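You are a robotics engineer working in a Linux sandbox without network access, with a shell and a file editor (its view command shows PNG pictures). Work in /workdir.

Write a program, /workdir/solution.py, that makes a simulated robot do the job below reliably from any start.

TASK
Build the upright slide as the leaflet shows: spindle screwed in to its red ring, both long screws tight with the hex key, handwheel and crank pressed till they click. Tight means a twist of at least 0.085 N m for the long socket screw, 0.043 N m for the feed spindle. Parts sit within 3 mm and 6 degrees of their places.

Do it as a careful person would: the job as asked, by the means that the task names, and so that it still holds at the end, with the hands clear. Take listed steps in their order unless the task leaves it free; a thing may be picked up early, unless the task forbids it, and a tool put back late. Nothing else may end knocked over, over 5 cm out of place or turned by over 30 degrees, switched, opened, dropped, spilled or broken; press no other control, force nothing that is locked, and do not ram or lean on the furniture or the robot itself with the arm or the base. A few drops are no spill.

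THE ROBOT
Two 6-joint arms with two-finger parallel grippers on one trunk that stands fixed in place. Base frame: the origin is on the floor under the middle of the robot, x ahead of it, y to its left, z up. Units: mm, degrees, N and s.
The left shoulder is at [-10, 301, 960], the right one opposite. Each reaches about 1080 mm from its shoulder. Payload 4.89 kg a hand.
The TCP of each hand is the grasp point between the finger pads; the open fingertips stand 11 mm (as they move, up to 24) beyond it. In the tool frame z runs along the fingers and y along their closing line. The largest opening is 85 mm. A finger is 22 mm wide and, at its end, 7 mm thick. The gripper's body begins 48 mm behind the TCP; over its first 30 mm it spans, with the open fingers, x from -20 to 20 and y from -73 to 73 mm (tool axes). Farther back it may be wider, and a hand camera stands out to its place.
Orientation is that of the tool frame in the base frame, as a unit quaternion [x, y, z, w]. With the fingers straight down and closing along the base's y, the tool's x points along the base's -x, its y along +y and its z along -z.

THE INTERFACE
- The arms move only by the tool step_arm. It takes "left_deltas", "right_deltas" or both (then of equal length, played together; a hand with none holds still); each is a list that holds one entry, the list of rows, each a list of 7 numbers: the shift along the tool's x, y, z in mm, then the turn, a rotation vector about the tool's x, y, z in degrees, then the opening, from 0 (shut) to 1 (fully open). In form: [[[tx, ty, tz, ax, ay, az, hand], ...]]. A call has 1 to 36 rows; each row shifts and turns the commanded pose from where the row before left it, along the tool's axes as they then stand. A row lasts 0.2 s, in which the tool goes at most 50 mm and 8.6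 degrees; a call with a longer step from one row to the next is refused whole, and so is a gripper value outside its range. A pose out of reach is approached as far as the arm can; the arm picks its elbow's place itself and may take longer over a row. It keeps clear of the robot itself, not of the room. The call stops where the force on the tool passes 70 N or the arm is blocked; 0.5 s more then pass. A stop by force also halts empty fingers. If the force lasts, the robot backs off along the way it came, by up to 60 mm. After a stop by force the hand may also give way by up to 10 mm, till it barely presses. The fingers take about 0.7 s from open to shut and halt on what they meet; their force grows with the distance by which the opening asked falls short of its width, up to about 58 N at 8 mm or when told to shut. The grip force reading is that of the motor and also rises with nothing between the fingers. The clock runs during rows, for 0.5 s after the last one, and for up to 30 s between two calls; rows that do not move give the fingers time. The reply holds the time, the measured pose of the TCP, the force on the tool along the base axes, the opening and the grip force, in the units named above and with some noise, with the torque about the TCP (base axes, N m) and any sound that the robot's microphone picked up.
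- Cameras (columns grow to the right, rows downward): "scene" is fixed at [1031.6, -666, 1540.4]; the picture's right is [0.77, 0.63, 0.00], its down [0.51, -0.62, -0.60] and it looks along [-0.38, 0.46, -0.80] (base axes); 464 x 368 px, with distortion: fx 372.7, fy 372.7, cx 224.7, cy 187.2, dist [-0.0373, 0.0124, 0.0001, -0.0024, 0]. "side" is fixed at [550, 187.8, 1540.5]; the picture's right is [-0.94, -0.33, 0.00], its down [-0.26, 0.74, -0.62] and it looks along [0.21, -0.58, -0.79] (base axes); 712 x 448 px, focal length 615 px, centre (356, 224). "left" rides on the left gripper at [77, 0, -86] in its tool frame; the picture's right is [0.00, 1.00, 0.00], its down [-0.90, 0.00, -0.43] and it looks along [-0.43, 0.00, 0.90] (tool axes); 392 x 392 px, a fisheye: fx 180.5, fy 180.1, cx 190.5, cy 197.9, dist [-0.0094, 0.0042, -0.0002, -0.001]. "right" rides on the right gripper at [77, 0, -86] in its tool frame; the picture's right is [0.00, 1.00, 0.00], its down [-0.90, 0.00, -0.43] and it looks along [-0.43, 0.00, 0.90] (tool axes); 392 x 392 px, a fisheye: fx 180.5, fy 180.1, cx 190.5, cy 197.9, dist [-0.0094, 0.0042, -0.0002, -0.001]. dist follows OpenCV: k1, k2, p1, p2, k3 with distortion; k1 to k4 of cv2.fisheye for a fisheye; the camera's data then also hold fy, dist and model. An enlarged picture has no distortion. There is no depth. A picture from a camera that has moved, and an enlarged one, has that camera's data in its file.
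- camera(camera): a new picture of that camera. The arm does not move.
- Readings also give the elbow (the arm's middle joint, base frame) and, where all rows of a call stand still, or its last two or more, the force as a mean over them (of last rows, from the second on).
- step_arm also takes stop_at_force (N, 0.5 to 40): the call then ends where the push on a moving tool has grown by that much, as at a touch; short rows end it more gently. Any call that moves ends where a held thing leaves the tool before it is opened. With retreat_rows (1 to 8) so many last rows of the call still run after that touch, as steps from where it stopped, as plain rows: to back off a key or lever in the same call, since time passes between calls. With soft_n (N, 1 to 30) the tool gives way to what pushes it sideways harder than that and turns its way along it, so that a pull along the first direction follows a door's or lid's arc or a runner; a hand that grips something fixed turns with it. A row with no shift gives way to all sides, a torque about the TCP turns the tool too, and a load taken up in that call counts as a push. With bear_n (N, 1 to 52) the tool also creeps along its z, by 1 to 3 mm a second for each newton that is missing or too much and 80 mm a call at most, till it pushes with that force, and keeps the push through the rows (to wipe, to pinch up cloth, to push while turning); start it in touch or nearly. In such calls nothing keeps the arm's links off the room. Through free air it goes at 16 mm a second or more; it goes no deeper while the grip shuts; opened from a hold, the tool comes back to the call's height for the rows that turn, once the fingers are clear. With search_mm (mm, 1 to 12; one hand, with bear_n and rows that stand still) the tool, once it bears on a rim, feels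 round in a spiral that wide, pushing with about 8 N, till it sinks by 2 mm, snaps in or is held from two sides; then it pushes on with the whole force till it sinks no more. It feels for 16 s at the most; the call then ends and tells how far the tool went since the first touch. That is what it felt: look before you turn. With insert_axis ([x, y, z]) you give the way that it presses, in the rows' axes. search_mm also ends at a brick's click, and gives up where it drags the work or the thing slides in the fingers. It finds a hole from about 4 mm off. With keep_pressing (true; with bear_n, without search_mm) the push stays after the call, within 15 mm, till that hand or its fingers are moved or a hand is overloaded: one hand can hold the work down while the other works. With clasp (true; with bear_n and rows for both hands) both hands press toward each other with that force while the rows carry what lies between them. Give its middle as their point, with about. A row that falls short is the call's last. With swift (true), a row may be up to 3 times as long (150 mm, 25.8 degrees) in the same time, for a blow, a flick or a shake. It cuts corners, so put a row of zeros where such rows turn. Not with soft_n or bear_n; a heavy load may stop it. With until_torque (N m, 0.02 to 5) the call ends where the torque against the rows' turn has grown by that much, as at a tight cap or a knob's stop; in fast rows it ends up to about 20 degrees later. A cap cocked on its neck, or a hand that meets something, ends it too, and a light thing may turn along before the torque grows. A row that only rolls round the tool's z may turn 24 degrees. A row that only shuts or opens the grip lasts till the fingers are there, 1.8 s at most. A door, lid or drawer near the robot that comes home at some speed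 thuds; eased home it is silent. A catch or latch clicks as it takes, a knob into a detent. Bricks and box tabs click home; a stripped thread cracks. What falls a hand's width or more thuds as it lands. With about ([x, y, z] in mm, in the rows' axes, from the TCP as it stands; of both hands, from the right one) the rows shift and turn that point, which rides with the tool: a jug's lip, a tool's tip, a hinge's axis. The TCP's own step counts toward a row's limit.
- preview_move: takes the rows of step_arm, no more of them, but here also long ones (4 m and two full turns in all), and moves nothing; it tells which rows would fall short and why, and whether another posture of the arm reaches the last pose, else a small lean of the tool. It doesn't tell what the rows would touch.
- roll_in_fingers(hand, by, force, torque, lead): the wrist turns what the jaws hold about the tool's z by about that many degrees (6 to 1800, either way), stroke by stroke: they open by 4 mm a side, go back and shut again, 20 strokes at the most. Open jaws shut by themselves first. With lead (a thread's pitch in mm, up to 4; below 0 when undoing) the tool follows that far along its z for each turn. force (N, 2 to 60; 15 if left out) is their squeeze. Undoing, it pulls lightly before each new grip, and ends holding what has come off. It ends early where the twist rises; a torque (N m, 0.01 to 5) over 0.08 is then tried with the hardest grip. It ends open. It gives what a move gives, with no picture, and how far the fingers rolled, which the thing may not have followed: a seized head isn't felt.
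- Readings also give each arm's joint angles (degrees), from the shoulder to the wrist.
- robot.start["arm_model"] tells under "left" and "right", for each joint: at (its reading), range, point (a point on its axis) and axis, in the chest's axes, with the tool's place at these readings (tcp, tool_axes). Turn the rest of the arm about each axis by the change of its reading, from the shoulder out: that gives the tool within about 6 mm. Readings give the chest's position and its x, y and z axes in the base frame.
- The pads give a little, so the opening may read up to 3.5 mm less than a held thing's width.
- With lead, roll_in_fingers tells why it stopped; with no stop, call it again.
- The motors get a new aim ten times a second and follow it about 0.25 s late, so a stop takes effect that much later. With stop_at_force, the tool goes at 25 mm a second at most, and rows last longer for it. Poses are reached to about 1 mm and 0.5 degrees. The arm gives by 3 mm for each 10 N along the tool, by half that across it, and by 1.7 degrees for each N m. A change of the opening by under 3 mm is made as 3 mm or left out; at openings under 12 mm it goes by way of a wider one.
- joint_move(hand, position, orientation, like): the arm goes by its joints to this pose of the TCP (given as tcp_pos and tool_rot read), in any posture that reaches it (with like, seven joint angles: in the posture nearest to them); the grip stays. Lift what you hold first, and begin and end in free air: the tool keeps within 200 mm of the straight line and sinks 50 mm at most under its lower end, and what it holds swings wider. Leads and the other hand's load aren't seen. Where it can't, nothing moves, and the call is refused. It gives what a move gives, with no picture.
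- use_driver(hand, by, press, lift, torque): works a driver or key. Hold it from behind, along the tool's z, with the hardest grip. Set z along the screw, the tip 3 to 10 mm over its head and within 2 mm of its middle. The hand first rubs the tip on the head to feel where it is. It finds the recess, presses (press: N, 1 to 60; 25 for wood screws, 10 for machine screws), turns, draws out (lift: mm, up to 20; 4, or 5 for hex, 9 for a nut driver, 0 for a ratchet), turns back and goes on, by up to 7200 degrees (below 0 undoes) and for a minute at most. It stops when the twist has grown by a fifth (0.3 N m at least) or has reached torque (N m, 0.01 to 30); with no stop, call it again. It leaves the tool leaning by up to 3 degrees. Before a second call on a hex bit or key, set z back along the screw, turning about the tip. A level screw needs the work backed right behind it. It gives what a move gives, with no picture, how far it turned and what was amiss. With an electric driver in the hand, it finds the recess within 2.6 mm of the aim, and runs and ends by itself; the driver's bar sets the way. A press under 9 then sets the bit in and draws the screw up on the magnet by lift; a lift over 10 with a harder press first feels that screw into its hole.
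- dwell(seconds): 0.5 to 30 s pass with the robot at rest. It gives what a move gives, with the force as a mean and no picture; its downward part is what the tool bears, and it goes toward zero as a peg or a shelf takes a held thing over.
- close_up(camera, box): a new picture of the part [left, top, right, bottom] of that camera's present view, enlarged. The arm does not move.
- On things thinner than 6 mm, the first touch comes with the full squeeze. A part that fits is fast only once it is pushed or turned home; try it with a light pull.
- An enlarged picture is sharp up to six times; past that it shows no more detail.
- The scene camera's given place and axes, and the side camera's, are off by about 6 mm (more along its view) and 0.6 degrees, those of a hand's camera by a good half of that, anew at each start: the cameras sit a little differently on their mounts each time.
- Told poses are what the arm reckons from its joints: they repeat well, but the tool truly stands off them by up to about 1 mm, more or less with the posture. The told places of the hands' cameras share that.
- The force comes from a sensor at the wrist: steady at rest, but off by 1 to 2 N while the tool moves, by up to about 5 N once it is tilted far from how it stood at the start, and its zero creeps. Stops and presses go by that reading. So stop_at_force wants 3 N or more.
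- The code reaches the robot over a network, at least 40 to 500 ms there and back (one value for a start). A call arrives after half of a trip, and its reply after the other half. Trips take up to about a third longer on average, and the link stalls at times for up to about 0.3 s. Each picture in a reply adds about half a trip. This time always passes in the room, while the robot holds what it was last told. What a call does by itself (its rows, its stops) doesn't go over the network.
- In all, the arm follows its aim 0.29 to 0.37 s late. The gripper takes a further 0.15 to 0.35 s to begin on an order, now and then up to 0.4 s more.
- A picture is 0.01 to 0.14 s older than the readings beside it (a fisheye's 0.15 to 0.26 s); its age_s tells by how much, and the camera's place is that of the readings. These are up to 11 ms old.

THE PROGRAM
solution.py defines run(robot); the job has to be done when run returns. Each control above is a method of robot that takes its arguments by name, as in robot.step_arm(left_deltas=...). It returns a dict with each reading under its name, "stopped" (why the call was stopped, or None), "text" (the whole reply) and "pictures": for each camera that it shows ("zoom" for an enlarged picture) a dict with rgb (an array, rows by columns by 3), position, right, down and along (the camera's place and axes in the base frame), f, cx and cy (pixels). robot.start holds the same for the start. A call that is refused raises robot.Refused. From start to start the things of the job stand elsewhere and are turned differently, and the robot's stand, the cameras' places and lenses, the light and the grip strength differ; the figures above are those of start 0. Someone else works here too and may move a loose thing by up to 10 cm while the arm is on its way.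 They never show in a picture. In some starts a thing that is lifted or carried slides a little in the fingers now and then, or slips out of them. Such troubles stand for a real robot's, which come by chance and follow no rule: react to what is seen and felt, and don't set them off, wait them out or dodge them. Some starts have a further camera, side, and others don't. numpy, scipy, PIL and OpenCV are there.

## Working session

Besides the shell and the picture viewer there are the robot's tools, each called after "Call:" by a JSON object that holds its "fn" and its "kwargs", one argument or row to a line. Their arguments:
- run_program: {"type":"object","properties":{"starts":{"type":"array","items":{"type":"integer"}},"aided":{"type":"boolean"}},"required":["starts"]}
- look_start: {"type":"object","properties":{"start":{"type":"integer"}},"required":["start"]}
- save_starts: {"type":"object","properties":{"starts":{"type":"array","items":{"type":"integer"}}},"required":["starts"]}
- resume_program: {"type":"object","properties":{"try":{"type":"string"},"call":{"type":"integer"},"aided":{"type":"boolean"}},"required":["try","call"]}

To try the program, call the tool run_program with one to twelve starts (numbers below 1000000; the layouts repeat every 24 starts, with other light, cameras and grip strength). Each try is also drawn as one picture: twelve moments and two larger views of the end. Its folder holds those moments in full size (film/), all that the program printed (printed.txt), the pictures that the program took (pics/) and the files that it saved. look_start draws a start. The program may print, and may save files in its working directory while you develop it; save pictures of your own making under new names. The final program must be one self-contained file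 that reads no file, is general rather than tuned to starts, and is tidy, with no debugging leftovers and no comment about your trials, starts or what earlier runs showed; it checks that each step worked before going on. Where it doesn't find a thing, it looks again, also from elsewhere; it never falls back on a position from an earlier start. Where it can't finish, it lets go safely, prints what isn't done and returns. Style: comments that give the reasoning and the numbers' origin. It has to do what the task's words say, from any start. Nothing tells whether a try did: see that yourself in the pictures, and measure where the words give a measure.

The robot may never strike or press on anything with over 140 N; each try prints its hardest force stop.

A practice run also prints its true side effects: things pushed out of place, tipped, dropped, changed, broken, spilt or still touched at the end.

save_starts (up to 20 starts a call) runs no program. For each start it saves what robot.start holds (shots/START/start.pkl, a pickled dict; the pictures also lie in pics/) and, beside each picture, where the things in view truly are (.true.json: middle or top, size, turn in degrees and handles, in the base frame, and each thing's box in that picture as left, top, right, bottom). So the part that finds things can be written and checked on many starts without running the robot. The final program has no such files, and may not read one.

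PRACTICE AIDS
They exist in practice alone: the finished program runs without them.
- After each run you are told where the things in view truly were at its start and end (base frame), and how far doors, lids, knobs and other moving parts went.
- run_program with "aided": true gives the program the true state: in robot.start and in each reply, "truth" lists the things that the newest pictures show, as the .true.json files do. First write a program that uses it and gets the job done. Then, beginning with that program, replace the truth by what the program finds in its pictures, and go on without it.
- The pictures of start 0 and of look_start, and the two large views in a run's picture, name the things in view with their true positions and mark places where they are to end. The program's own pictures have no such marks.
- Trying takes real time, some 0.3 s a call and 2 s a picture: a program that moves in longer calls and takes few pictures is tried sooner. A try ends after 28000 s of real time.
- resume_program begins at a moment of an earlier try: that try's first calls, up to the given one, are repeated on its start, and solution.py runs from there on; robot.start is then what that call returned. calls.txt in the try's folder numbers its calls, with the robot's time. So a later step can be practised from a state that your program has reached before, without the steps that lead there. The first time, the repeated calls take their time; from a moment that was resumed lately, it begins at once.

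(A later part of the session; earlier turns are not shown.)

Call:
{"fn": "run_program", "kwargs": {
  "starts": [228,229,230,231,232,233,234,235,236,237,238,239]
}}

```text
start 228: the program ran to its end; ended at 983 s after 319 calls; force stops 0; side effects: none; picture: runs/054_start228/film.png
truly, at the start (base frame, mm): slide foot middle [885.0, -204.0, 751.0], turned -16.0 degrees; guide column middle [785.0, -90.0, 794.0], turned -90.0 degrees; red buffer ring middle [751.0, -159.0, 744.0], turned -91.0 degrees; guide column middle [830.0, -90.0, 794.0], turned -90.0 degrees; red buffer ring middle [969.0, 8.0, 744.0], turned -30.0 degrees; slide table middle [767.0, -228.0, 761.0], turned -115.0 degrees; thrust ring middle [919.0, 44.0, 743.0], turned 65.0 degrees; head plate middle [930.0, -460.0, 748.0], turned 9.0 degrees; graduated collar middle [868.0, -305.0, 746.0], turned 37.0 degrees; long socket screw middle [784.0, -22.0, 806.0], turned -90.0 degrees; long socket screw middle [820.0, -22.0, 806.0], turned -90.0 degrees; feed spindle middle [875.0, -90.0, 786.0], turned -90.0 degrees; slide handwheel middle [943.0, -339.0, 748.0], turned 8.0 degrees; crank handle middle [761.0, 33.0, 746.0], turned 0.0 degrees; stepped shaft middle [780.0, 90.0, 774.0], turned -90.0 degrees; short shaft middle [815.0, 90.0, 767.0], turned -90.0 degrees
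truly, at the end (base frame, mm): slide foot middle [794.0, -355.0, 751.0], turned -16.0 degrees; guide column middle [771.0, -348.0, 802.0], turned 39.0 degrees; red buffer ring middle [818.0, -361.0, 766.0], turned -41.0 degrees; guide column middle [817.0, -362.0, 802.0], turned -72.0 degrees; red buffer ring middle [771.0, -348.0, 766.0], turned 92.0 degrees; slide table middle [793.0, -359.0, 791.0], turned -15.0 degrees; thrust ring middle [919.0, 44.0, 743.0], turned 65.0 degrees; head plate middle [930.0, -460.0, 748.0], turned 9.0 degrees; graduated collar middle [868.0, -305.0, 746.0], turned 37.0 degrees; long socket screw middle [784.0, -22.0, 806.0], turned -90.0 degrees; long socket screw middle [820.0, -22.0, 806.0], turned -90.0 degrees; feed spindle middle [794.0, -355.0, 844.0], turned -31.0 degrees; slide handwheel middle [943.0, -339.0, 748.0], turned 8.0 degrees; crank handle middle [761.0, 33.0, 746.0], turned 0.0 degrees; blue hex key middle [876.0, -22.0, 797.0], turned -90.0 degrees; black shaft middle [850.0, 90.0, 777.0], turned -90.0 degrees
  setback: no hole to stand the key in
  setback: no hole to stand the key in
  setback: no hole to stand the key in
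  setback: no hole to stand the key in
  setback: no hole to stand the key in
  setback: no hole to stand the key in
  setback: no hole to stand the key in
  setback: no hole to stand the key in
  setback: no hole to stand the key in
  setback: no hole to stand the key in
  setback: no hole to stand the key in
  setback: no hole to stand the key in
Not done: fitting the thrust ring; fitting the head plate; putting a screw in; putting a screw in; tightening a screw; tightening a screw; putting the key back; fitting the collar; fitting the handwheel; pressing the handwheel home; fitting the crank; pressing the crank home; clearing the hands

start 229: the program ran to its end; ended at 1428 s after 571 calls; force stops 0; side effects: none; picture: runs/054_start229/film.png
truly, at the start (base frame, mm): slide foot middle [866.0, -309.0, 751.0], turned 159.0 degrees; guide column middle [685.0, -140.0, 794.0], turned -90.0 degrees; red buffer ring middle [723.0, -286.0, 744.0], turned 7.0 degrees; guide column middle [730.0, -140.0, 794.0], turned -90.0 degrees; red buffer ring middle [869.0, -22.0, 744.0], turned 78.0 degrees; slide table middle [870.0, -194.0, 761.0], turned -133.0 degrees; thrust ring middle [734.0, -242.0, 743.0], turned 67.0 degrees; head plate middle [676.0, -437.0, 748.0], turned 168.0 degrees; graduated collar middle [663.0, -229.0, 746.0], turned 73.0 degrees; long socket screw middle [684.0, -72.0, 806.0], turned -90.0 degrees; long socket screw middle [720.0, -72.0, 806.0], turned -90.0 degrees; feed spindle middle [775.0, -140.0, 786.0], turned -90.0 degrees; slide handwheel middle [780.0, -438.0, 748.0], turned -65.0 degrees; crank handle middle [912.0, -108.0, 746.0], turned -98.0 degrees; stepped shaft middle [680.0, 40.0, 774.0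], turned -90.0 degrees; blue hex key middle [776.0, -72.0, 797.0], turned -90.0 degrees
truly, at the end (base frame, mm): slide foot middle [866.0, -309.0, 751.0], turned 159.0 degrees; guide column middle [844.0, -301.0, 802.0], turned 132.0 degrees; red buffer ring middle [843.0, -301.0, 766.0], turned -30.0 degrees; guide column middle [888.0, -318.0, 802.0], turned -97.0 degrees; red buffer ring middle [888.0, -319.0, 766.0], turned 127.0 degrees; slide table middle [864.0, -313.0, 791.0], turned -21.0 degrees; thrust ring middle [866.0, -309.0, 848.0], turned 91.0 degrees; head plate middle [866.0, -309.0, 856.0], turned 158.0 degrees; graduated collar middle [866.0, -309.0, 870.0], turned 52.0 degrees; long socket screw middle [843.0, -301.0, 808.0], turned 55.0 degrees; long socket screw middle [888.0, -318.0, 808.0], turned 21.0 degrees; feed spindle middle [866.0, -310.0, 844.0], turned 158.0 degrees; slide handwheel middle [866.0, -310.0, 885.0], turned -20.0 degrees; crank handle middle [884.0, -316.0, 903.0], turned 84.0 degrees; leaflet middle [1082.0, -334.0, 873.0], turned -94.0 degrees; blue hex key middle [776.0, -72.0, 797.0], turned -90.0 degrees
truly, parts that move: door turns from 0 (shut) to 100 (open) degrees: 0 at the start, 0 to 0 on the way, 0 at the end
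The upright slide is built.

start 230: the program ran to its end; ended at 1809 s after 782 calls; force stops 0; side effects: none; picture: runs/054_start230/film.png
truly, at the start (base frame, mm): slide foot middle [826.0, -377.0, 751.0], turned 75.0 degrees; guide column middle [685.0, -140.0, 794.0], turned -90.0 degrees; red buffer ring middle [908.0, -190.0, 744.0], turned -17.0 degrees; guide column middle [730.0, -140.0, 794.0], turned -90.0 degrees; red buffer ring middle [898.0, -252.0, 744.0], turned -161.0 degrees; slide table middle [767.0, -250.0, 761.0], turned 175.0 degrees; thrust ring middle [679.0, -264.0, 743.0], turned 95.0 degrees; head plate middle [664.0, -384.0, 748.0], turned 98.0 degrees; graduated collar middle [714.0, -462.0, 746.0], turned 91.0 degrees; long socket screw middle [684.0, -72.0, 806.0], turned -90.0 degrees; long socket screw middle [720.0, -72.0, 806.0], turned -90.0 degrees; feed spindle middle [775.0, -140.0, 786.0], turned -90.0 degrees; slide handwheel middle [779.0, -511.0, 748.0], turned 78.0 degrees; crank handle middle [737.0, -349.0, 746.0], turned -74.0 degrees; stepped shaft middle [680.0, 40.0, 774.0], turned -90.0 degrees; short shaft middle [715.0, 40.0, 767.0], turned -90.0 degrees
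truly, at the end (base frame, mm): slide foot middle [826.0, -378.0, 751.0], turned 75.0 degrees; guide column middle [833.0, -355.0, 802.0], turned 123.0 degrees; red buffer ring middle [820.0, -401.0, 766.0], turned -65.0 degrees; guide column middle [820.0, -401.0, 802.0], turned -84.0 degrees; red buffer ring middle [833.0, -355.0, 766.0], turned -56.0 degrees; slide table middle [822.0, -377.0, 791.0], turned -105.0 degrees; thrust ring middle [826.0, -378.0, 848.0], turned -175.0 degrees; head plate middle [826.0, -378.0, 856.0], turned 74.0 degrees; graduated collar middle [826.0, -378.0, 870.0], turned 91.0 degrees; long socket screw middle [832.0, -354.0, 808.0], turned 67.0 degrees; long socket screw middle [820.0, -401.0, 808.0], turned 27.0 degrees; feed spindle middle [826.0, -378.0, 844.0], turned -164.0 degrees; slide handwheel middle [826.0, -378.0, 885.0], turned -104.0 degrees; crank handle middle [821.0, -396.0, 903.0], turned 47.0 degrees; leaflet middle [1093.0, -253.0, 873.0], turned -83.0 degrees; blue hex key middle [776.0, -72.0, 797.0], turned -90.0 degrees
truly, parts that move: door turns from 0 (shut) to 100 (open) degrees: 0 at the start, 0 to 0 on the way, 0 at the end
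  setback: the column left the fingers
  setback: the buffer ring left the fingers
  setback: the table has turned in the fingers
  setback: the key left the fingers
  setback: the key is not where it was
The upright slide is built.

start 231: the program ran to its end; ended at 1640 s after 786 calls; force stops 0; side effects: none; picture: runs/054_start231/film.png
truly, at the start (base frame, mm): slide foot middle [934.0, -276.0, 751.0], turned -73.0 degrees; guide column middle [785.0, -140.0, 794.0], turned -90.0 degrees; red buffer ring middle [735.0, -368.0, 744.0], turned 96.0 degrees; guide column middle [830.0, -140.0, 794.0], turned -90.0 degrees; red buffer ring middle [754.0, -280.0, 744.0], turned -72.0 degrees; slide table middle [763.0, -198.0, 761.0], turned 24.0 degrees; thrust ring middle [914.0, -14.0, 743.0], turned -57.0 degrees; head plate middle [960.0, -523.0, 748.0], turned 5.0 degrees; graduated collar middle [830.0, -294.0, 746.0], turned -38.0 degrees; long socket screw middle [784.0, -72.0, 806.0], turned -90.0 degrees; long socket screw middle [820.0, -72.0, 806.0], turned -90.0 degrees; feed spindle middle [875.0, -140.0, 786.0], turned -90.0 degrees; slide handwheel middle [819.0, -378.0, 748.0], turned 137.0 degrees; crank handle middle [1020.0, -118.0, 746.0], turned -12.0 degrees; stepped shaft middle [780.0, 40.0, 774.0], turned -90.0 degrees; gear spacer middle [770.0, 140.0, 744.0], turned -90.0 degrees
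truly, at the end (base frame, mm): slide foot middle [895.0, -430.0, 751.0], turned -104.0 degrees; guide column middle [901.0, -407.0, 802.0], turned 48.0 degrees; red buffer ring middle [901.0, -407.0, 766.0], turned 172.0 degrees; guide column middle [889.0, -454.0, 802.0], turned -104.0 degrees; red buffer ring middle [889.0, -454.0, 766.0], turned -82.0 degrees; slide table middle [891.0, -430.0, 791.0], turned -103.0 degrees; thrust ring middle [895.0, -430.0, 848.0], turned -143.0 degrees; head plate middle [895.0, -431.0, 856.0], turned 76.0 degrees; graduated collar middle [895.0, -431.0, 870.0], turned -141.0 degrees; long socket screw middle [900.0, -407.0, 808.0], turned 49.0 degrees; long socket screw middle [889.0, -454.0, 808.0], turned -117.0 degrees; feed spindle middle [895.0, -431.0, 844.0], turned -28.0 degrees; slide handwheel middle [895.0, -431.0, 885.0], turned -103.0 degrees; crank handle middle [890.0, -449.0, 903.0], turned 36.0 degrees; leaflet middle [1189.0, -284.0, 873.0], turned -84.0 degrees; blue hex key middle [875.0, -74.0, 797.0], turned -90.0 degrees
truly, parts that move: door turns from 0 (shut) to 100 (open) degrees: 0 at the start, 0 to 0 on the way, 0 at the end
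  setback: the fingers did not close on the head plate
  setback: the head plate is not where it was
The upright slide is built.

start 232: the program ran to its end; ended at 1600 s after 678 calls; force stops 0; side effects: none; picture: runs/054_start232/film.png
truly, at the start (base frame, mm): slide foot middle [807.0, -363.0, 751.0], turned 44.0 degrees; guide column middle [685.0, -190.0, 794.0], turned -90.0 degrees; red buffer ring middle [879.0, -96.0, 744.0], turned -20.0 degrees; guide column middle [730.0, -190.0, 794.0], turned -90.0 degrees; red buffer ring middle [885.0, -249.0, 744.0], turned -69.0 degrees; slide table middle [658.0, -410.0, 761.0], turned -86.0 degrees; thrust ring middle [668.0, -64.0, 743.0], turned 82.0 degrees; head plate middle [735.0, -543.0, 748.0], turned 54.0 degrees; graduated collar middle [657.0, -252.0, 746.0], turned 98.0 degrees; long socket screw middle [684.0, -122.0, 806.0], turned -90.0 degrees; long socket screw middle [720.0, -122.0, 806.0], turned -90.0 degrees; feed spindle middle [775.0, -190.0, 786.0], turned -90.0 degrees; slide handwheel middle [860.0, -511.0, 748.0], turned 42.0 degrees; crank handle middle [833.0, -251.0, 746.0], turned -6.0 degrees; stepped shaft middle [680.0, -10.0, 774.0], turned -90.0 degrees; short shaft middle [715.0, -10.0, 767.0], turned -90.0 degrees
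truly, at the end (base frame, mm): slide foot middle [807.0, -363.0, 751.0], turned 44.0 degrees; guide column middle [824.0, -346.0, 802.0], turned 134.0 degrees; red buffer ring middle [824.0, -346.0, 766.0], turned 26.0 degrees; guide column middle [790.0, -379.0, 802.0], turned -85.0 degrees; red buffer ring middle [789.0, -379.0, 766.0], turned -136.0 degrees; slide table middle [804.0, -359.0, 791.0], turned -135.0 degrees; thrust ring middle [807.0, -362.0, 848.0], turned 52.0 degrees; head plate middle [807.0, -363.0, 856.0], turned 44.0 degrees; graduated collar middle [807.0, -363.0, 870.0], turned 84.0 degrees; long socket screw middle [824.0, -346.0, 808.0], turned 17.0 degrees; long socket screw middle [789.0, -379.0, 808.0], turned 27.0 degrees; feed spindle middle [807.0, -362.0, 844.0], turned 15.0 degrees; slide handwheel middle [807.0, -362.0, 885.0], turned -130.0 degrees; crank handle middle [795.0, -377.0, 903.0], turned 44.0 degrees; blue hex key middle [776.0, -121.0, 797.0], turned -90.0 degrees; leaflet middle [1082.0, -326.0, 873.0], turned -101.0 degrees
  setback: the column left the fingers
  setback: the fingers did not close on the buffer ring
  setback: the buffer ring is not where it was
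  setback: the head plate has turned in the fingers
  setback: the head plate left the fingers
The upright slide is built.

start 233: the program ran to its end; ended at 1329 s after 619 calls; force stops 0; side effects: none; picture: runs/054_start233/film.png
truly, at the start (base frame, mm): slide foot middle [880.0, -166.0, 751.0], turned -82.0 degrees; guide column middle [685.0, -90.0, 794.0], turned -90.0 degrees; red buffer ring middle [652.0, -143.0, 744.0], turned -177.0 degrees; guide column middle [730.0, -90.0, 794.0], turned -90.0 degrees; red buffer ring middle [815.0, -442.0, 744.0], turned 157.0 degrees; slide table middle [765.0, -259.0, 761.0], turned -177.0 degrees; thrust ring middle [874.0, 16.0, 743.0], turned 156.0 degrees; head plate middle [653.0, -431.0, 748.0], turned -75.0 degrees; graduated collar middle [646.0, -260.0, 746.0], turned -167.0 degrees; long socket screw middle [684.0, -22.0, 806.0], turned -90.0 degrees; long socket screw middle [720.0, -22.0, 806.0], turned -90.0 degrees; feed spindle middle [775.0, -90.0, 786.0], turned -90.0 degrees; slide handwheel middle [750.0, -329.0, 748.0], turned 176.0 degrees; crank handle middle [837.0, -258.0, 746.0], turned 88.0 degrees; stepped shaft middle [680.0, 90.0, 774.0], turned -90.0 degrees; gear spacer middle [670.0, 190.0, 744.0], turned -90.0 degrees
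truly, at the end (base frame, mm): slide foot middle [846.0, -181.0, 751.0], turned -80.0 degrees; guide column middle [842.0, -157.0, 802.0], turned 149.0 degrees; red buffer ring middle [850.0, -204.0, 766.0], turned -141.0 degrees; guide column middle [851.0, -204.0, 802.0], turned -97.0 degrees; red buffer ring middle [842.0, -157.0, 766.0], turned 168.0 degrees; slide table middle [842.0, -181.0, 791.0], turned -79.0 degrees; thrust ring middle [846.0, -180.0, 848.0], turned 137.0 degrees; head plate middle [846.0, -180.0, 856.0], turned -80.0 degrees; graduated collar middle [846.0, -180.0, 870.0], turned 143.0 degrees; long socket screw middle [842.0, -157.0, 808.0], turned 10.0 degrees; long socket screw middle [851.0, -204.0, 808.0], turned 144.0 degrees; feed spindle middle [846.0, -180.0, 844.0], turned 177.0 degrees; slide handwheel middle [846.0, -180.0, 885.0], turned -77.0 degrees; crank handle middle [850.0, -199.0, 903.0], turned 101.0 degrees; blue hex key middle [776.0, -21.0, 797.0], turned -90.0 degrees; leaflet middle [1049.0, -282.0, 873.0], turned -93.0 degrees
The upright slide is built.

start 234: the program ran to its end; ended at 1356 s after 628 calls; force stops 0; side effects: none; picture: runs/054_start234/film.png
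truly, at the start (base frame, mm): slide foot middle [896.0, -283.0, 751.0], turned 96.0 degrees; guide column middle [785.0, -90.0, 794.0], turned -90.0 degrees; red buffer ring middle [817.0, -367.0, 744.0], turned 91.0 degrees; guide column middle [830.0, -90.0, 794.0], turned -90.0 degrees; red buffer ring middle [799.0, -149.0, 744.0], turned -138.0 degrees; slide table middle [1015.0, 37.0, 761.0], turned 124.0 degrees; thrust ring middle [968.0, -403.0, 743.0], turned -77.0 degrees; head plate middle [814.0, -510.0, 748.0], turned -13.0 degrees; graduated collar middle [948.0, -139.0, 746.0], turned 147.0 degrees; long socket screw middle [784.0, -22.0, 806.0], turned -90.0 degrees; long socket screw middle [820.0, -22.0, 806.0], turned -90.0 degrees; feed spindle middle [875.0, -90.0, 786.0], turned -90.0 degrees; slide handwheel middle [744.0, -276.0, 748.0], turned -131.0 degrees; crank handle middle [1027.0, -126.0, 746.0], turned 146.0 degrees; stepped shaft middle [780.0, 90.0, 774.0], turned -90.0 degrees; short shaft middle [815.0, 90.0, 767.0], turned -90.0 degrees
truly, at the end (base frame, mm): slide foot middle [896.0, -282.0, 751.0], turned 96.0 degrees; guide column middle [893.0, -258.0, 802.0], turned -155.0 degrees; red buffer ring middle [893.0, -257.0, 766.0], turned 60.0 degrees; guide column middle [898.0, -305.0, 802.0], turned -84.0 degrees; red buffer ring middle [899.0, -306.0, 766.0], turned -123.0 degrees; slide table middle [892.0, -282.0, 791.0], turned -83.0 degrees; thrust ring middle [896.0, -281.0, 848.0], turned -61.0 degrees; head plate middle [896.0, -282.0, 856.0], turned -84.0 degrees; graduated collar middle [896.0, -282.0, 870.0], turned 4.0 degrees; long socket screw middle [893.0, -258.0, 808.0], turned -2.0 degrees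; long socket screw middle [898.0, -306.0, 808.0], turned 31.0 degrees; feed spindle middle [896.0, -281.0, 844.0], turned 127.0 degrees; slide handwheel middle [896.0, -281.0, 885.0], turned -82.0 degrees; crank handle middle [898.0, -300.0, 903.0], turned 52.0 degrees; blue hex key middle [876.0, -22.0, 797.0], turned -90.0 degrees; leaflet middle [1189.0, -210.0, 873.0], turned -82.0 degrees
The upright slide is built.

start 235: the program ran to its end; ended at 1610 s after 742 calls; force stops 0; side effects: none; picture: runs/054_start235/film.png
truly, at the start (base frame, mm): slide foot middle [832.0, -381.0, 751.0], turned 0.0 degrees; guide column middle [685.0, -90.0, 794.0], turned -90.0 degrees; red buffer ring middle [642.0, -165.0, 744.0], turned -9.0 degrees; guide column middle [730.0, -90.0, 794.0], turned -90.0 degrees; red buffer ring middle [687.0, -154.0, 744.0], turned 167.0 degrees; slide table middle [741.0, -224.0, 761.0], turned -70.0 degrees; thrust ring middle [676.0, -253.0, 743.0], turned 173.0 degrees; head plate middle [759.0, -501.0, 748.0], turned 121.0 degrees; graduated collar middle [807.0, -286.0, 746.0], turned 157.0 degrees; long socket screw middle [684.0, -22.0, 806.0], turned -90.0 degrees; long socket screw middle [720.0, -22.0, 806.0], turned -90.0 degrees; feed spindle middle [775.0, -90.0, 786.0], turned -90.0 degrees; slide handwheel middle [907.0, -192.0, 748.0], turned -30.0 degrees; crank handle middle [871.0, 34.0, 746.0], turned -159.0 degrees; stepped shaft middle [680.0, 90.0, 774.0], turned -90.0 degrees; short shaft middle [715.0, 90.0, 767.0], turned -90.0 degrees
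truly, at the end (base frame, mm): slide foot middle [832.0, -381.0, 751.0], turned 0.0 degrees; guide column middle [807.0, -381.0, 802.0], turned 122.0 degrees; red buffer ring middle [855.0, -382.0, 766.0], turned -14.0 degrees; guide column middle [855.0, -381.0, 802.0], turned -89.0 degrees; red buffer ring middle [807.0, -381.0, 766.0], turned 99.0 degrees; slide table middle [831.0, -385.0, 791.0], turned 0.0 degrees; thrust ring middle [832.0, -381.0, 848.0], turned -155.0 degrees; head plate middle [832.0, -381.0, 856.0], turned 180.0 degrees; graduated collar middle [832.0, -382.0, 870.0], turned 156.0 degrees; long socket screw middle [808.0, -381.0, 808.0], turned 19.0 degrees; long socket screw middle [856.0, -381.0, 808.0], turned 51.0 degrees; feed spindle middle [831.0, -381.0, 844.0], turned -30.0 degrees; slide handwheel middle [831.0, -381.0, 885.0], turned 1.0 degrees; crank handle middle [850.0, -381.0, 903.0], turned 46.0 degrees; leaflet middle [1091.0, -204.0, 873.0], turned -86.0 degrees; blue hex key middle [776.0, -21.0, 797.0], turned -90.0 degrees
  setback: the handwheel has turned in the fingers
  setback: the handwheel left the fingers
  setback: the handwheel is not where it was
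The upright slide is built.

start 236: the program ran to its end; ended at 1456 s after 647 calls; force stops 0; side effects: none; picture: runs/054_start236/film.png
truly, at the start (base frame, mm): slide foot middle [777.0, 396.0, 751.0], turned -115.0 degrees; guide column middle [513.0, 456.0, 794.0], turned -45.0 degrees; red buffer ring middle [461.0, 417.0, 744.0], turned -91.0 degrees; guide column middle [545.0, 488.0, 794.0], turned -45.0 degrees; red buffer ring middle [804.0, 264.0, 744.0], turned 146.0 degrees; slide table middle [636.0, 384.0, 761.0], turned -137.0 degrees; thrust ring middle [536.0, 644.0, 743.0], turned 148.0 degrees; head plate middle [713.0, 217.0, 748.0], turned -35.0 degrees; graduated collar middle [847.0, 327.0, 746.0], turned 134.0 degrees; long socket screw middle [464.0, 503.0, 806.0], turned -45.0 degrees; long socket screw middle [489.0, 529.0, 806.0], turned -45.0 degrees; feed spindle middle [576.0, 520.0, 786.0], turned -45.0 degrees; slide handwheel middle [556.0, 416.0, 748.0], turned 63.0 degrees; crank handle middle [624.0, 681.0, 746.0], turned 26.0 degrees; blue hex key middle [529.0, 568.0, 797.0], turned -45.0 degrees; stepped shaft middle [382.0, 580.0, 774.0], turned -45.0 degrees
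truly, at the end (base frame, mm): slide foot middle [779.0, 396.0, 751.0], turned -114.0 degrees; guide column middle [789.0, 417.0, 802.0], turned 70.0 degrees; red buffer ring middle [789.0, 417.0, 766.0], turned -102.0 degrees; guide column middle [769.0, 373.0, 802.0], turned -60.0 degrees; red buffer ring middle [769.0, 374.0, 766.0], turned 146.0 degrees; slide table middle [775.0, 397.0, 791.0], turned -114.0 degrees; thrust ring middle [779.0, 395.0, 848.0], turned -81.0 degrees; head plate middle [779.0, 395.0, 856.0], turned -114.0 degrees; graduated collar middle [779.0, 395.0, 870.0], turned 125.0 degrees; long socket screw middle [788.0, 418.0, 808.0], turned 52.0 degrees; long socket screw middle [769.0, 374.0, 808.0], turned 65.0 degrees; feed spindle middle [779.0, 395.0, 844.0], turned -144.0 degrees; slide handwheel middle [779.0, 395.0, 885.0], turned -115.0 degrees; crank handle middle [771.0, 378.0, 903.0], turned -158.0 degrees; door middle [428.0, -358.0, 999.0], turned to 0.0 degrees (shut 0.0, open 100.0); leaflet middle [889.0, 580.0, 873.0], turned -39.0 degrees
truly, parts that move: door turns from 0 (shut) to 100 (open) degrees: 0 at the start, 0 to 0 on the way, 0 at the end
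  setback: the fingers did not close on the buffer ring
  setback: the buffer ring is not where it was
The upright slide is built.

start 237: the program ran to its end; ended at 1522 s after 680 calls; force stops 0; side effects: none; picture: runs/054_start237/film.png
truly, at the start (base frame, mm): slide foot middle [825.0, -579.0, 751.0], turned -8.0 degrees; guide column middle [735.0, -190.0, 794.0], turned -90.0 degrees; red buffer ring middle [771.0, -284.0, 744.0], turned 23.0 degrees; guide column middle [780.0, -190.0, 794.0], turned -90.0 degrees; red buffer ring middle [847.0, -324.0, 744.0], turned -159.0 degrees; slide table middle [929.0, -391.0, 761.0], turned -79.0 degrees; thrust ring middle [790.0, -347.0, 743.0], turned 116.0 degrees; head plate middle [818.0, -415.0, 748.0], turned -90.0 degrees; graduated collar middle [787.0, -157.0, 746.0], turned 89.0 degrees; long socket screw middle [734.0, -122.0, 806.0], turned -90.0 degrees; long socket screw middle [770.0, -122.0, 806.0], turned -90.0 degrees; feed spindle middle [825.0, -190.0, 786.0], turned -90.0 degrees; slide handwheel middle [694.0, -300.0, 748.0], turned 138.0 degrees; crank handle middle [888.0, -234.0, 746.0], turned 123.0 degrees; stepped shaft middle [730.0, -10.0, 774.0], turned -90.0 degrees; short shaft middle [765.0, -10.0, 767.0], turned -90.0 degrees
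truly, at the end (base frame, mm): slide foot middle [819.0, -530.0, 751.0], turned -8.0 degrees; guide column middle [795.0, -527.0, 802.0], turned -85.0 degrees; red buffer ring middle [842.0, -534.0, 766.0], turned 21.0 degrees; guide column middle [842.0, -534.0, 802.0], turned -101.0 degrees; red buffer ring middle [794.0, -527.0, 766.0], turned -159.0 degrees; slide table middle [818.0, -535.0, 791.0], turned -9.0 degrees; thrust ring middle [819.0, -531.0, 848.0], turned 121.0 degrees; head plate middle [819.0, -530.0, 856.0], turned -8.0 degrees; graduated collar middle [796.0, -280.0, 746.0], turned 89.0 degrees; long socket screw middle [795.0, -527.0, 808.0], turned 22.0 degrees; long socket screw middle [843.0, -534.0, 808.0], turned 28.0 degrees; feed spindle middle [819.0, -531.0, 844.0], turned -40.0 degrees; slide handwheel middle [694.0, -300.0, 748.0], turned 138.0 degrees; crank handle middle [888.0, -234.0, 746.0], turned 123.0 degrees; blue hex key middle [888.0, -405.0, 748.0], turned 91.0 degrees; leaflet middle [1101.0, -348.0, 873.0], turned -93.0 degrees
truly, parts that move: door turns from 0 (shut) to 100 (open) degrees: 0 at the start, 0 to 0 on the way, 0 at the end
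  setback: the key has turned in the fingers
  setback: the key left the fingers
  setback: no hole to stand the key in
  setback: no hole to stand the key in
  setback: no hole to stand the key in
  setback: no hole to stand the key in
  setback: no hole to stand the key in
  setback: no hole to stand the key in
  setback: no hole to stand the key in
  setback: no hole to stand the key in
  setback: no hole to stand the key in
  setback: no hole to stand the key in
  setback: no hole to stand the key in
  setback: no hole to stand the key in
Not done: fitting the collar; fitting the handwheel; pressing the handwheel home; fitting the crank; pressing the crank home; clearing the hands

start 238: the program ran to its end; ended at 1220 s after 582 calls; force stops 0; side effects: none; picture: runs/054_start238/film.png
truly, at the start (base frame, mm): slide foot middle [757.0, -211.0, 751.0], turned 82.0 degrees; guide column middle [685.0, -90.0, 794.0], turned -90.0 degrees; red buffer ring middle [667.0, 31.0, 744.0], turned 132.0 degrees; guide column middle [730.0, -90.0, 794.0], turned -90.0 degrees; red buffer ring middle [637.0, -385.0, 744.0], turned 167.0 degrees; slide table middle [654.0, -145.0, 761.0], turned 170.0 degrees; thrust ring middle [920.0, -142.0, 743.0], turned -119.0 degrees; head plate middle [902.0, -322.0, 748.0], turned 30.0 degrees; graduated collar middle [607.0, -264.0, 746.0], turned -135.0 degrees; long socket screw middle [684.0, -22.0, 806.0], turned -90.0 degrees; long socket screw middle [720.0, -22.0, 806.0], turned -90.0 degrees; feed spindle middle [775.0, -90.0, 786.0], turned -90.0 degrees; slide handwheel middle [764.0, -336.0, 748.0], turned -43.0 degrees; crank handle middle [854.0, -166.0, 746.0], turned 124.0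 degrees; stepped shaft middle [680.0, 90.0, 774.0], turned -90.0 degrees; short shaft middle [715.0, 90.0, 767.0], turned -90.0 degrees
truly, at the end (base frame, mm): slide foot middle [757.0, -211.0, 751.0], turned 82.0 degrees; guide column middle [761.0, -187.0, 802.0], turned 139.0 degrees; red buffer ring middle [754.0, -235.0, 766.0], turned 91.0 degrees; guide column middle [754.0, -235.0, 802.0], turned -99.0 degrees; red buffer ring middle [761.0, -187.0, 766.0], turned -135.0 degrees; slide table middle [754.0, -210.0, 791.0], turned -99.0 degrees; thrust ring middle [758.0, -211.0, 848.0], turned 38.0 degrees; head plate middle [757.0, -211.0, 856.0], turned 81.0 degrees; graduated collar middle [758.0, -211.0, 870.0], turned -84.0 degrees; long socket screw middle [761.0, -187.0, 808.0], turned 52.0 degrees; long socket screw middle [754.0, -235.0, 808.0], turned 19.0 degrees; feed spindle middle [758.0, -211.0, 844.0], turned -159.0 degrees; slide handwheel middle [758.0, -211.0, 885.0], turned -99.0 degrees; crank handle middle [755.0, -230.0, 903.0], turned -142.0 degrees; blue hex key middle [776.0, -22.0, 797.0], turned -90.0 degrees; leaflet middle [1098.0, -239.0, 873.0], turned -97.0 degrees
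The upright slide is built.

start 239: the program ran to its end; ended at 1358 s after 596 calls; force stops 0; side effects: none; picture: runs/054_start239/film.png
truly, at the start (base frame, mm): slide foot middle [829.0, -284.0, 751.0], turned 168.0 degrees; guide column middle [685.0, -90.0, 794.0], turned -90.0 degrees; red buffer ring middle [713.0, -234.0, 744.0], turned -164.0 degrees; guide column middle [730.0, -90.0, 794.0], turned -90.0 degrees; red buffer ring middle [841.0, 48.0, 744.0], turned -148.0 degrees; slide table middle [686.0, -178.0, 761.0], turned 3.0 degrees; thrust ring middle [855.0, -170.0, 743.0], turned 4.0 degrees; head plate middle [723.0, -477.0, 748.0], turned -28.0 degrees; graduated collar middle [651.0, -266.0, 746.0], turned 166.0 degrees; long socket screw middle [684.0, -22.0, 806.0], turned -90.0 degrees; long socket screw middle [720.0, -22.0, 806.0], turned -90.0 degrees; feed spindle middle [775.0, -90.0, 786.0], turned -90.0 degrees; slide handwheel middle [661.0, -375.0, 748.0], turned 82.0 degrees; crank handle middle [749.0, 47.0, 746.0], turned 20.0 degrees; stepped shaft middle [680.0, 90.0, 774.0], turned -90.0 degrees; short shaft middle [715.0, 90.0, 767.0], turned -90.0 degrees
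truly, at the end (base frame, mm): slide foot middle [828.0, -284.0, 751.0], turned 168.0 degrees; guide column middle [805.0, -279.0, 802.0], turned 142.0 degrees; red buffer ring middle [852.0, -288.0, 766.0], turned 102.0 degrees; guide column middle [852.0, -288.0, 802.0], turned -100.0 degrees; red buffer ring middle [805.0, -279.0, 766.0], turned -80.0 degrees; slide table middle [828.0, -287.0, 791.0], turned -11.0 degrees; thrust ring middle [828.0, -283.0, 848.0], turned -18.0 degrees; head plate middle [828.0, -284.0, 856.0], turned -12.0 degrees; graduated collar middle [829.0, -283.0, 870.0], turned 154.0 degrees; long socket screw middle [805.0, -279.0, 808.0], turned 49.0 degrees; long socket screw middle [852.0, -289.0, 808.0], turned 21.0 degrees; feed spindle middle [828.0, -283.0, 844.0], turned -27.0 degrees; slide handwheel middle [828.0, -283.0, 885.0], turned -14.0 degrees; crank handle middle [847.0, -288.0, 903.0], turned 49.0 degrees; leaflet middle [1076.0, -177.0, 873.0], turned -97.0 degrees; blue hex key middle [775.0, -22.0, 797.0], turned -90.0 degrees
The upright slide is built.
```

```bash
cd /workdir; grep -v "settle\|look \|step_arm" runs/054_start228/log.txt | cut -c1-260 | sed -n '18,200p' | grep -v "match\|measure_hold" | head -60; echo; grep -h "confirm\|step_arm {}" runs/054_*/log.txt | cut -c1-260 | head -30
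```

```text
[ 179.9| 84] pick ('column', '[784.92 -89.76 849.88] z[-0.    0.01 -1.  ] yaw -140', 28, 'w', 14.0, 'hold', '[ -0.25  -0.   104.04] z[ 0.  0. -1.] yaw 130') cpu 0.0
[ 197.9| 95] lower_onto ('miss', array([ 0.45, -0.36, -0.4 ])) cpu 0.6
[ 202.7| 98] attempt ('=======', 'fit', [('column', -24.0)], True) cpu 2.1
[ 219.0|107] pick ('column', '[829.63 -89.35 849.88] z[-0.  0. -1.] yaw -20', 28, 'w', 13.2, 'hold', '[  0.3    0.   104.44] z[ 0.  0. -1.] yaw -110') cpu 0.0
[ 239.8|120] lower_onto ('miss', array([ 0.44, -0.22, -0.52])) cpu 0.7
[ 244.6|123] attempt ('=======', 'fit', [('column', 24.0)], True) cpu 2.0
[ 265.2|134] pick ('buffer ring', '[968.93   8.84 768.21] z[ 0.27  0.32 -0.91] yaw -130', 31, 'w', 23.5, 'hold', '[-11.79   0.    24.23] z[ 0.43  0.   -0.9 ] yaw -127') cpu 0.0
[ 282.7|143] relocate ('buffer ring', array([ 869.47, -204.35,  745.66])) cpu 1.8
[ 300.3|154] pick ('buffer ring', '[ 869.76 -204.44  765.7 ] z[-0. -0. -1.] yaw -130', 38, 'w', 23.5, 'hold', '[-0.29  0.   23.84] z[ 0.   -0.01 -1.  ] yaw -130') cpu 0.0
[ 329.2|168] lower_onto ('miss', array([-0.66, -0.06,  1.48])) cpu 0.7
[ 337.6|174] attempt ('=======', 'fit', [('buffer ring', -24.0)], True) cpu 4.5
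[ 354.0|183] pick ('buffer ring', '[ 751.22 -157.85  765.7 ] z[ 0. -0. -1.] yaw -50', 38, 'w', 23.2, 'hold', '[-0.3   0.   23.84] z[ 0.  0. -1.] yaw -50') cpu 0.0
[ 383.8|197] lower_onto ('miss', array([-0.36,  0.51,  1.56])) cpu 0.7
[ 391.7|203] attempt ('=======', 'fit', [('buffer ring', 24.0)], True) cpu 1.9
[ 409.1|211] pick ('table', '[ 766.88 -227.03  783.66] z[-0. -0. -1.] yaw -115', 48, 'w', 33.9, 'hold', '[ 0.06  4.   42.12] z[ 0.01 -0.01 -1.  ] yaw -0') cpu 0.0
[ 441.8|226] lower_onto ('miss', array([ 0.64,  0.85, -0.07])) cpu 0.6
[ 446.7|229] attempt ('=======', 'fit', [('table', 0)], True) cpu 2.0
[ 463.9|238] pick ('spindle', '[874.84 -89.42 830.91] z[-0.  0. -1.] yaw -70', 24, 'w', 10.1, 'hold', '[-0.15 -0.   84.94] z[-0.  0. -1.] yaw -160') cpu 0.0
[ 486.7|252] lower_onto ('miss', array([0.21, 0.04, 0.15])) cpu 0.9
[ 550.5|253]     roll_in_fingers {'by': 1800, 'force': 20, 'torque': 0.1, 'lead': 1.5} [794.2, -354.0, 893.5] F [0.3, -0.2, -0.2] T [0.04, 0.05, -0.03] w 15.7  fingers rolled: 1050.0 strokes: 7
[ 613.5|254]     roll_in_fingers {'by': 1800, 'force': 20, 'torque': 0.1, 'lead': 1.5} [794.0, -354.8, 891.5] F [0.3, -0.4, 0.0] T [0.07, 0.06, -0.03] w 15.7  fingers rolled: 900.0 strokes: 6
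[ 656.6|255]     roll_in_fingers {'by': 1800, 'force': 20, 'torque': 0.1, 'lead': 1.5} [794.0, -354.9, 891.4] F [0.1, -0.4, -0.4] T [0.06, 0.03, -0.03] w 15.7 the twist at the wrist rose to the torque asked for fingers rolled: 201.0 strokes: 5
[ 665.0|259] touch -0.05709763640913934 cpu 0.0
[ 666.0|260] attempt ('=======', 'screw_in_spindle', [], True) cpu 2.4
[ 674.2|263] stand RAISED no hole to stand the key in
[ 674.2|263] relocate RAISED no hole to stand the key in
[ 674.2|263] ##   setback: no hole to stand the key in
[ 701.3|268] stand RAISED no hole to stand the key in
[ 701.3|268] relocate RAISED no hole to stand the key in
[ 701.3|268] ##   setback: no hole to stand the key in
[ 727.7|273] stand RAISED no hole to stand the key in
[ 727.7|273] relocate RAISED no hole to stand the key in
[ 727.7|273] ##   setback: no hole to stand the key in
[ 754.3|278] stand RAISED no hole to stand the key in
[ 754.3|278] relocate RAISED no hole to stand the key in
[ 754.3|278] ##   setback: no hole to stand the key in
[ 781.7|283] stand RAISED no hole to stand the key in
[ 781.7|283] relocate RAISED no hole to stand the key in
[ 781.7|283] ##   setback: no hole to stand the key in
[ 808.5|288] stand RAISED no hole to stand the key in
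[ 808.5|288] relocate RAISED no hole to stand the key in
[ 808.5|288] ##   setback: no hole to stand the key in
[ 835.5|293] stand RAISED no hole to stand the key in
[ 835.5|293] relocate RAISED no hole to stand the key in
[ 835.5|293] ##   setback: no hole to stand the key in
[ 862.4|298] stand RAISED no hole to stand the key in
[ 862.4|298] relocate RAISED no hole to stand the key in
[ 862.4|298] ##   setback: no hole to stand the key in
[ 889.9|303] stand RAISED no hole to stand the key in
[ 889.9|303] relocate RAISED no hole to stand the key in
[ 889.9|303] ##   setback: no hole to stand the key in
[ 916.1|308] stand RAISED no hole to stand the key in
[ 916.1|308] relocate RAISED no hole to stand the key in
[ 916.1|308] ##   setback: no hole to stand the key in
[ 941.7|313] stand RAISED no hole to stand the key in
[ 941.7|313] relocate RAISED no hole to stand the key in
[ 941.7|313] ##   setback: no hole to stand the key in
[ 967.6|318] stand RAISED no hole to stand the key in
[ 967.6|318] relocate RAISED no hole to stand the key in
[ 967.6|318] ##   setback: no hole to stand the key in

[ 189.0| 89]     step_arm {} [729.6, -139.8, 881.9] F [0.4, 0.1, -0.4] T [-0.02, 0.05, -0.02] w 0.0 stopped in row 5 (right hand): the held thing left the tool; the comma
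[ 263.2|129]     step_arm {} [894.2, -278.3, 857.7] F [0.6, -0.1, -0.4] T [0.0, 0.09, 0.0] w 0.0 stopped in row 4 (right hand): the held thing left the tool; the comma
[ 408.1|201]     step_arm {} [766.7, -250.7, 801.2] F [0.6, -1.4, -0.4] T [0.01, 0.04, -0.02] w 17.2 stopped in row 3 (right hand): the held thing left the tool; the comma
[1079.5|433]     step_arm {} [842.0, -229.7, 973.1] F [0.1, 0.0, -0.9] T [0.0, 0.0, 0.0] w 10.4 stopped in row 10 (right hand): the held thing left the tool; the comm heard: thud, thud
[ 139.8| 63]     step_arm {} [684.8, -189.7, 890.7] F [-0.2, -0.3, -0.3] T [0.03, -0.02, -0.01] w 0.0 stopped in row 6 (right hand): the held thing left the tool; the comma
[ 814.0|319]     step_arm {} [735.1, -542.3, 823.1] F [-0.3, 0.2, -0.1] T [-0.06, -0.03, -0.01] w 21.6 stopped in row 3 (right hand): the held thing left the tool; the comma
[1319.2|602]     step_arm {} [904.9, -276.4, 906.3] F [0.0, 0.4, -0.7] T [-0.06, 0.01, -0.01] w 35.6 stopped in row 7 (right hand): the held thing left the tool; the comma heard: thud
[ 949.8|401]     step_arm {} [827.7, -119.1, 878.4] F [0.3, -0.1, 0.1] T [0.0, 0.06, 0.01] w 34.8 stopped in row 6 (right hand): the held thing left the tool; the comma
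[1513.3|676]     step_arm {} [831.9, -405.2, 832.5] F [-0.1, 0.0, 0.1] T [-0.01, 0.03, 0.03] w 77.2  heard: thud
```

```bash
cd /workdir; grep -n "turned in the fingers" runs/054_start237/log.txt | head -2; n=$(grep -n "turned in the fingers" runs/054_start237/log.txt | head -1 | cut -d: -f1); sed -n "$((n-22)),$((n+45))p" runs/054_start237/log.txt | cut -c1-280
```

```text
264:[ 949.8|401] pick RAISED the key has turned in the fingers
265:[ 949.8|401] ##   setback: the key has turned in the fingers
[ 896.6|372] look tilt 0 dist 140 f 832 cpu 0.3
[ 896.6|372]   match58 aim face q0.86 [ 0.3  -0.05] [ 795.61 -527.    876.96] 
[ 896.6|373]   match59 hold key q0.91 [ 0.06  0.01 -0.22 -0.06 -0.11  4.78] [ 738.02 -478.36  835.58] 
[ 896.6|373] measure_hold (True, '[-0.17 -0.24 96.52] z[ 0.  0. -1.] yaw -90') cpu 0.4
[ 901.1|376]   match60 seat key q0.90 [4.02] [ 795.42 -527.01  890.56] 
[ 901.1|376] measure_hold (True, '[ -0.15  -0.23 100.54] z[ 0.  0. -1.] yaw -90') cpu 0.2
[ 910.9|379] look tilt 0 dist 170 f 826 cpu 0.3
[ 910.9|379]   match61 aim face q0.99 [-0.74  0.76] [ 825.82 -121.55  776.96] 
[ 910.9|380]   match62 hold key q0.94 [ 0.08  0.03 -0.14 -0.13 -0.16  9.27] [ 902.4  -124.08  760.79] 
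[ 910.9|380] measure_hold (True, '[ -0.33  -0.21 101.01] z[ 0.  0. -1.] yaw -90') cpu 0.4
[ 916.1|384]   match63 seat key q0.92 [0.04] [ 826.18 -121.2   795.65] 
[ 916.1|384] measure_hold (True, '[ -0.33  -0.21 101.05] z[ 0.  0. -1.] yaw -90') cpu 0.1
[ 923.5|388]   settle [ -0.1   -0.55 -15.69] 0.15 [0.19 0.87 0.8 ] 0.47 [0.29 0.97 0.3 ] 0.47 [-0.21  0.57  0.1 ] 0.47 [ 0.09  0.27 -0.1 ] 0.47
[ 927.1|389]     step_arm {'stop_at_force': 8, 'soft_n': 3} [825.9, -121.1, 858.3] F [1.4, -0.3, 0.2] T [-0.06, 0.03, 0.03] w 68.0 
[ 930.2|390]     step_arm {'stop_at_force': 8, 'soft_n': 3} [825.9, -121.3, 846.1] F [0.8, -0.3, 1.3] T [0.02, 0.12, 0.02] w 68.0 stopped in row 13 (right hand): the force on the tool changed by as mu
[ 930.2|390] lower_onto ('miss', array([ 0.41, -0.57,  0.1 ])) cpu 0.6
[ 934.9|393] stand ('key', array([ 825.82, -121.55,  797.36])) cpu 1.0
[ 937.1|395] look tilt 0 dist 160 f 527 cpu 0.2
[ 937.1|395]   match64 inspect key q0.99 [-0.08 -1.55  1.14] [ 825.5  -121.98  744.97] 
[ 942.5|398]   settle [ -0.18  -0.52 -15.22] 0.36 [ 0.12 -0.42  0.38] 0.36
[ 945.3|399]     step_arm {'stop_at_force': 6} [827.3, -119.3, 836.3] F [0.3, -0.1, 0.5] T [0.0, 0.05, 0.04] w 82.5 
[ 949.8|401]     step_arm {} [827.7, -119.1, 878.4] F [0.3, -0.1, 0.1] T [0.0, 0.06, 0.01] w 34.8 stopped in row 6 (right hand): the held thing left the tool; the comma
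[ 949.8|401] pick RAISED the key has turned in the fingers
[ 949.8|401] ##   setback: the key has turned in the fingers
[ 957.0|402]     step_arm {'stop_at_force': 10} [827.4, -119.0, 1041.2] F [0.3, 0.1, -0.2] T [-0.04, 0.07, 0.01] w 0.0 
[ 957.0|402] ##   setback: the key left the fingers
[ 959.4|404] look tilt 0 dist 160 f 508 cpu 0.2
[ 959.4|404]   match65 inspect key q0.99 [ 0.52 -0.97 -0.18] [ 825.56 -122.26  744.98] 
[ 961.4|406] look tilt 0 dist 159 f 493 cpu 0.2
[ 961.4|406]   match66 inspect key q0.98 [0.06 0.06 0.12] [ 825.52 -122.24  744.98] 
[ 968.3|409]   settle [  0.62   0.4  -15.96] 0.46 [-0.48  0.1   0.24] 0.46
[ 971.1|410]     step_arm {'stop_at_force': 6} [827.9, -118.2, 835.9] F [-0.1, 0.1, 0.7] T [-0.01, 0.0, 0.03] w 82.0 
[ 975.5|412] pick ('key', '[ 827.22 -118.3   836.24] z[-0.02 -0.04 -1.  ] yaw 0', 82, 'w', 67.5, 'hold', '[ 0.28 -0.   91.44] z[ 0.    0.01 -1.  ] yaw -90') cpu 0.0
[ 982.7|415] look tilt 0 dist 373 f 653 cpu 0.2
[ 982.7|415]   match67 find_again foot q0.99 [-0.01  0.33 -0.19] [ 819.55 -530.27  740.96] 
[ 989.6|418] look tilt 0 dist 139 f 823 cpu 0.3
[ 989.6|418]   match68 aim face q0.87 [-0.49  0.29] [ 795.45 -526.89  876.96] 
[ 989.6|419]   match69 hold key q0.95 [ 0.2   0.05 -0.39 -0.59 -0.06  5.37] [ 737.6 -477.   834.7] 
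[ 989.6|419] measure_hold (True, '[-0.76 -0.47 96.8 ] z[ 0.01  0.01 -1.  ] yaw -90') cpu 0.4
[ 994.1|422]   match70 seat key q0.93 [-0.06] [ 795.63 -527.    895.06] 
[ 994.1|422] measure_hold (True, '[-0.76 -0.47 96.74] z[ 0.01  0.01 -1.  ] yaw -90') cpu 0.2
[ 996.2|423]   settle [ -0.08   0.05 -14.1 ] 0.22 [-0.08  0.35 -0.4 ] 0.22
[ 998.5|424]     step_arm {'stop_at_force': 4, 'soft_n': 1.5} [795.9, -527.3, 970.5] F [0.2, 0.7, 0.8] T [0.0, 0.05, 0.03] w 67.5 stopped in row 9 (right hand): the force on the tool changed by as muc
[1002.3|425]     step_arm {'about': [-0.7634582678771267, -0.4704795424582642, 96.74276388317423], 'bear_n': 6, 'soft_n': 2, 'until_torque': 0.105} [796.4, -526.8, 969.6] F [-0.6, -0.1, 5.5] T [0.02, 0.08, 0.04] w 67.5 
[1003.5|427]   match71 seat key q0.91 [0.11] [ 795.81 -526.27  880.85] 
[1003.5|427] measure_hold (True, '[-0.76 -0.47 96.86] z[ 0.01  0.01 -1.  ] yaw -90') cpu 0.2
[1012.6|431]   settle [-0.43 -0.98 -0.28] 0.45 [ 0.35 -0.63  0.12] 0.36 [-0.05  0.57  0.12] 0.36 [ 0.15 -0.43  0.12] 0.36
[1015.0|432]     step_arm {'stop_at_force': 4, 'soft_n': 1.5} [795.6, -527.6, 969.6] F [0.3, -0.1, 1.0] T [-0.03, 0.04, 0.04] w 67.5 stopped in row 9 (right hand): the force on the tool changed by as muc
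[1018.8|433]     step_arm {'about': [-0.763458267877013, -0.4704795424582926, 96.85752025604165], 'bear_n': 6, 'soft_n': 2, 'until_torque': 0.105} [795.8, -527.3, 968.6] F [-0.7, -0.1, 6.1] T [-0.06, 0.11, 0.05] w 67.5 
[1020.0|435]   match72 seat key q0.88 [0.08] [ 794.73 -526.72  879.97] 
[1020.0|435] measure_hold (True, '[-0.76 -0.47 96.94] z[ 0.01  0.01 -1.  ] yaw -90') cpu 0.1
[1027.3|438]   settle [-0.07 -0.46 -0.73] 0.82 [-0.56  0.23  0.18] 0.16 [-0.26 -0.27  0.28] 0.16
[1029.5|439]     step_arm {'stop_at_force': 4, 'soft_n': 1.5} [795.5, -527.4, 968.9] F [0.2, -0.2, 1.4] T [-0.02, 0.02, 0.04] w 67.5 stopped in row 9 (right hand): the force on the tool changed by as muc
[1033.3|440]     step_arm {'about': [-0.763458267877013, -0.4704795424582926, 96.93614638232236], 'bear_n': 6, 'soft_n': 2, 'until_torque': 0.105} [795.7, -527.2, 968.1] F [-0.8, -0.1, 5.9] T [-0.03, 0.13, 0.03] w 67.5 
[1034.5|442]   match73 seat key q0.89 [0.06] [ 794.77 -526.85  879.51] 
[1034.5|442] measure_hold (True, '[-0.76 -0.47 97.  ] z[ 0.01  0.01 -1.  ] yaw -90') cpu 0.1
[1038.5|443]   settle [ 0.15 -0.29  0.16] 0.34
[1040.9|444]     step_arm {'stop_at_force': 4, 'soft_n': 1.5} [795.8, -527.4, 967.8] F [0.1, -0.4, 1.0] T [-0.03, 0.04, 0.04] w 67.5 stopped in row 9 (right hand): the force on the tool changed by as muc
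[1044.7|445]     step_arm {'about': [-0.7634582678771267, -0.4704795424581789, 96.99934783071035], 'bear_n': 6, 'soft_n': 2, 'until_torque': 0.105} [796.1, -526.9, 967.1] F [-0.3, -0.7, 6.0] T [0.04, 0.09, 0.04] w 67.5 
[1045.9|447]   match74 seat key q0.89 [0.03] [ 794.59 -526.47  877.98] 
[1045.9|447] measure_hold (True, '[-0.76 -0.47 97.03] z[ 0.01  0.01 -1.  ] yaw -90') cpu 0.2
[1055.0|451]   settle [-0.6  -0.61  0.02] 0.61 [ 0.35 -0.57 -0.57] 0.29 [-0.15  0.53 -0.47] 0.29 [ 0.25 -0.37  0.03] 0.29
[1057.3|452]     step_arm {'stop_at_force': 4, 'soft_n': 1.5} [795.8, -527.0, 967.3] F [0.1, -1.0, 1.2] T [0.02, -0.07, 0.03] w 67.5 stopped in row 9 (right hand): the force on the tool changed by as muc
[1061.6|453]     step_arm {'about': [-0.7634582678772404, -0.4704795424581789, 97.02960597140964], 'bear_n': 6, 'soft_n': 2, 'until_torque': 0.105} [796.9, -526.7, 966.2] F [-0.5, -0.4, 5.2] T [-0.1, 0.04, 0.03] w 67.5 
[1062.8|455]   match75 seat key q0.89 [0.] [ 794.65 -526.77  877.29] 
[1062.8|455] measure_hold (True, '[-0.76 -0.47 97.03] z[ 0.01  0.01 -1.  ] yaw -90') cpu 0.1
[1071.9|459]   settle [-0.54 -0.73  0.01] 0.51 [ 0.77 -0.27 -0.78] 0.23 [ 0.47  0.53 -0.18] 0.23 [-0.23 -0.37 -0.28] 0.23
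[1074.2|460]     step_arm {'stop_at_force': 4, 'soft_n': 1.5} [795.8, -527.5, 966.2] F [0.4, -0.4, 0.9] T [-0.03, 0.06, 0.04] w 67.5 stopped in row 9 (right hand): the force on the tool changed by as muc
```

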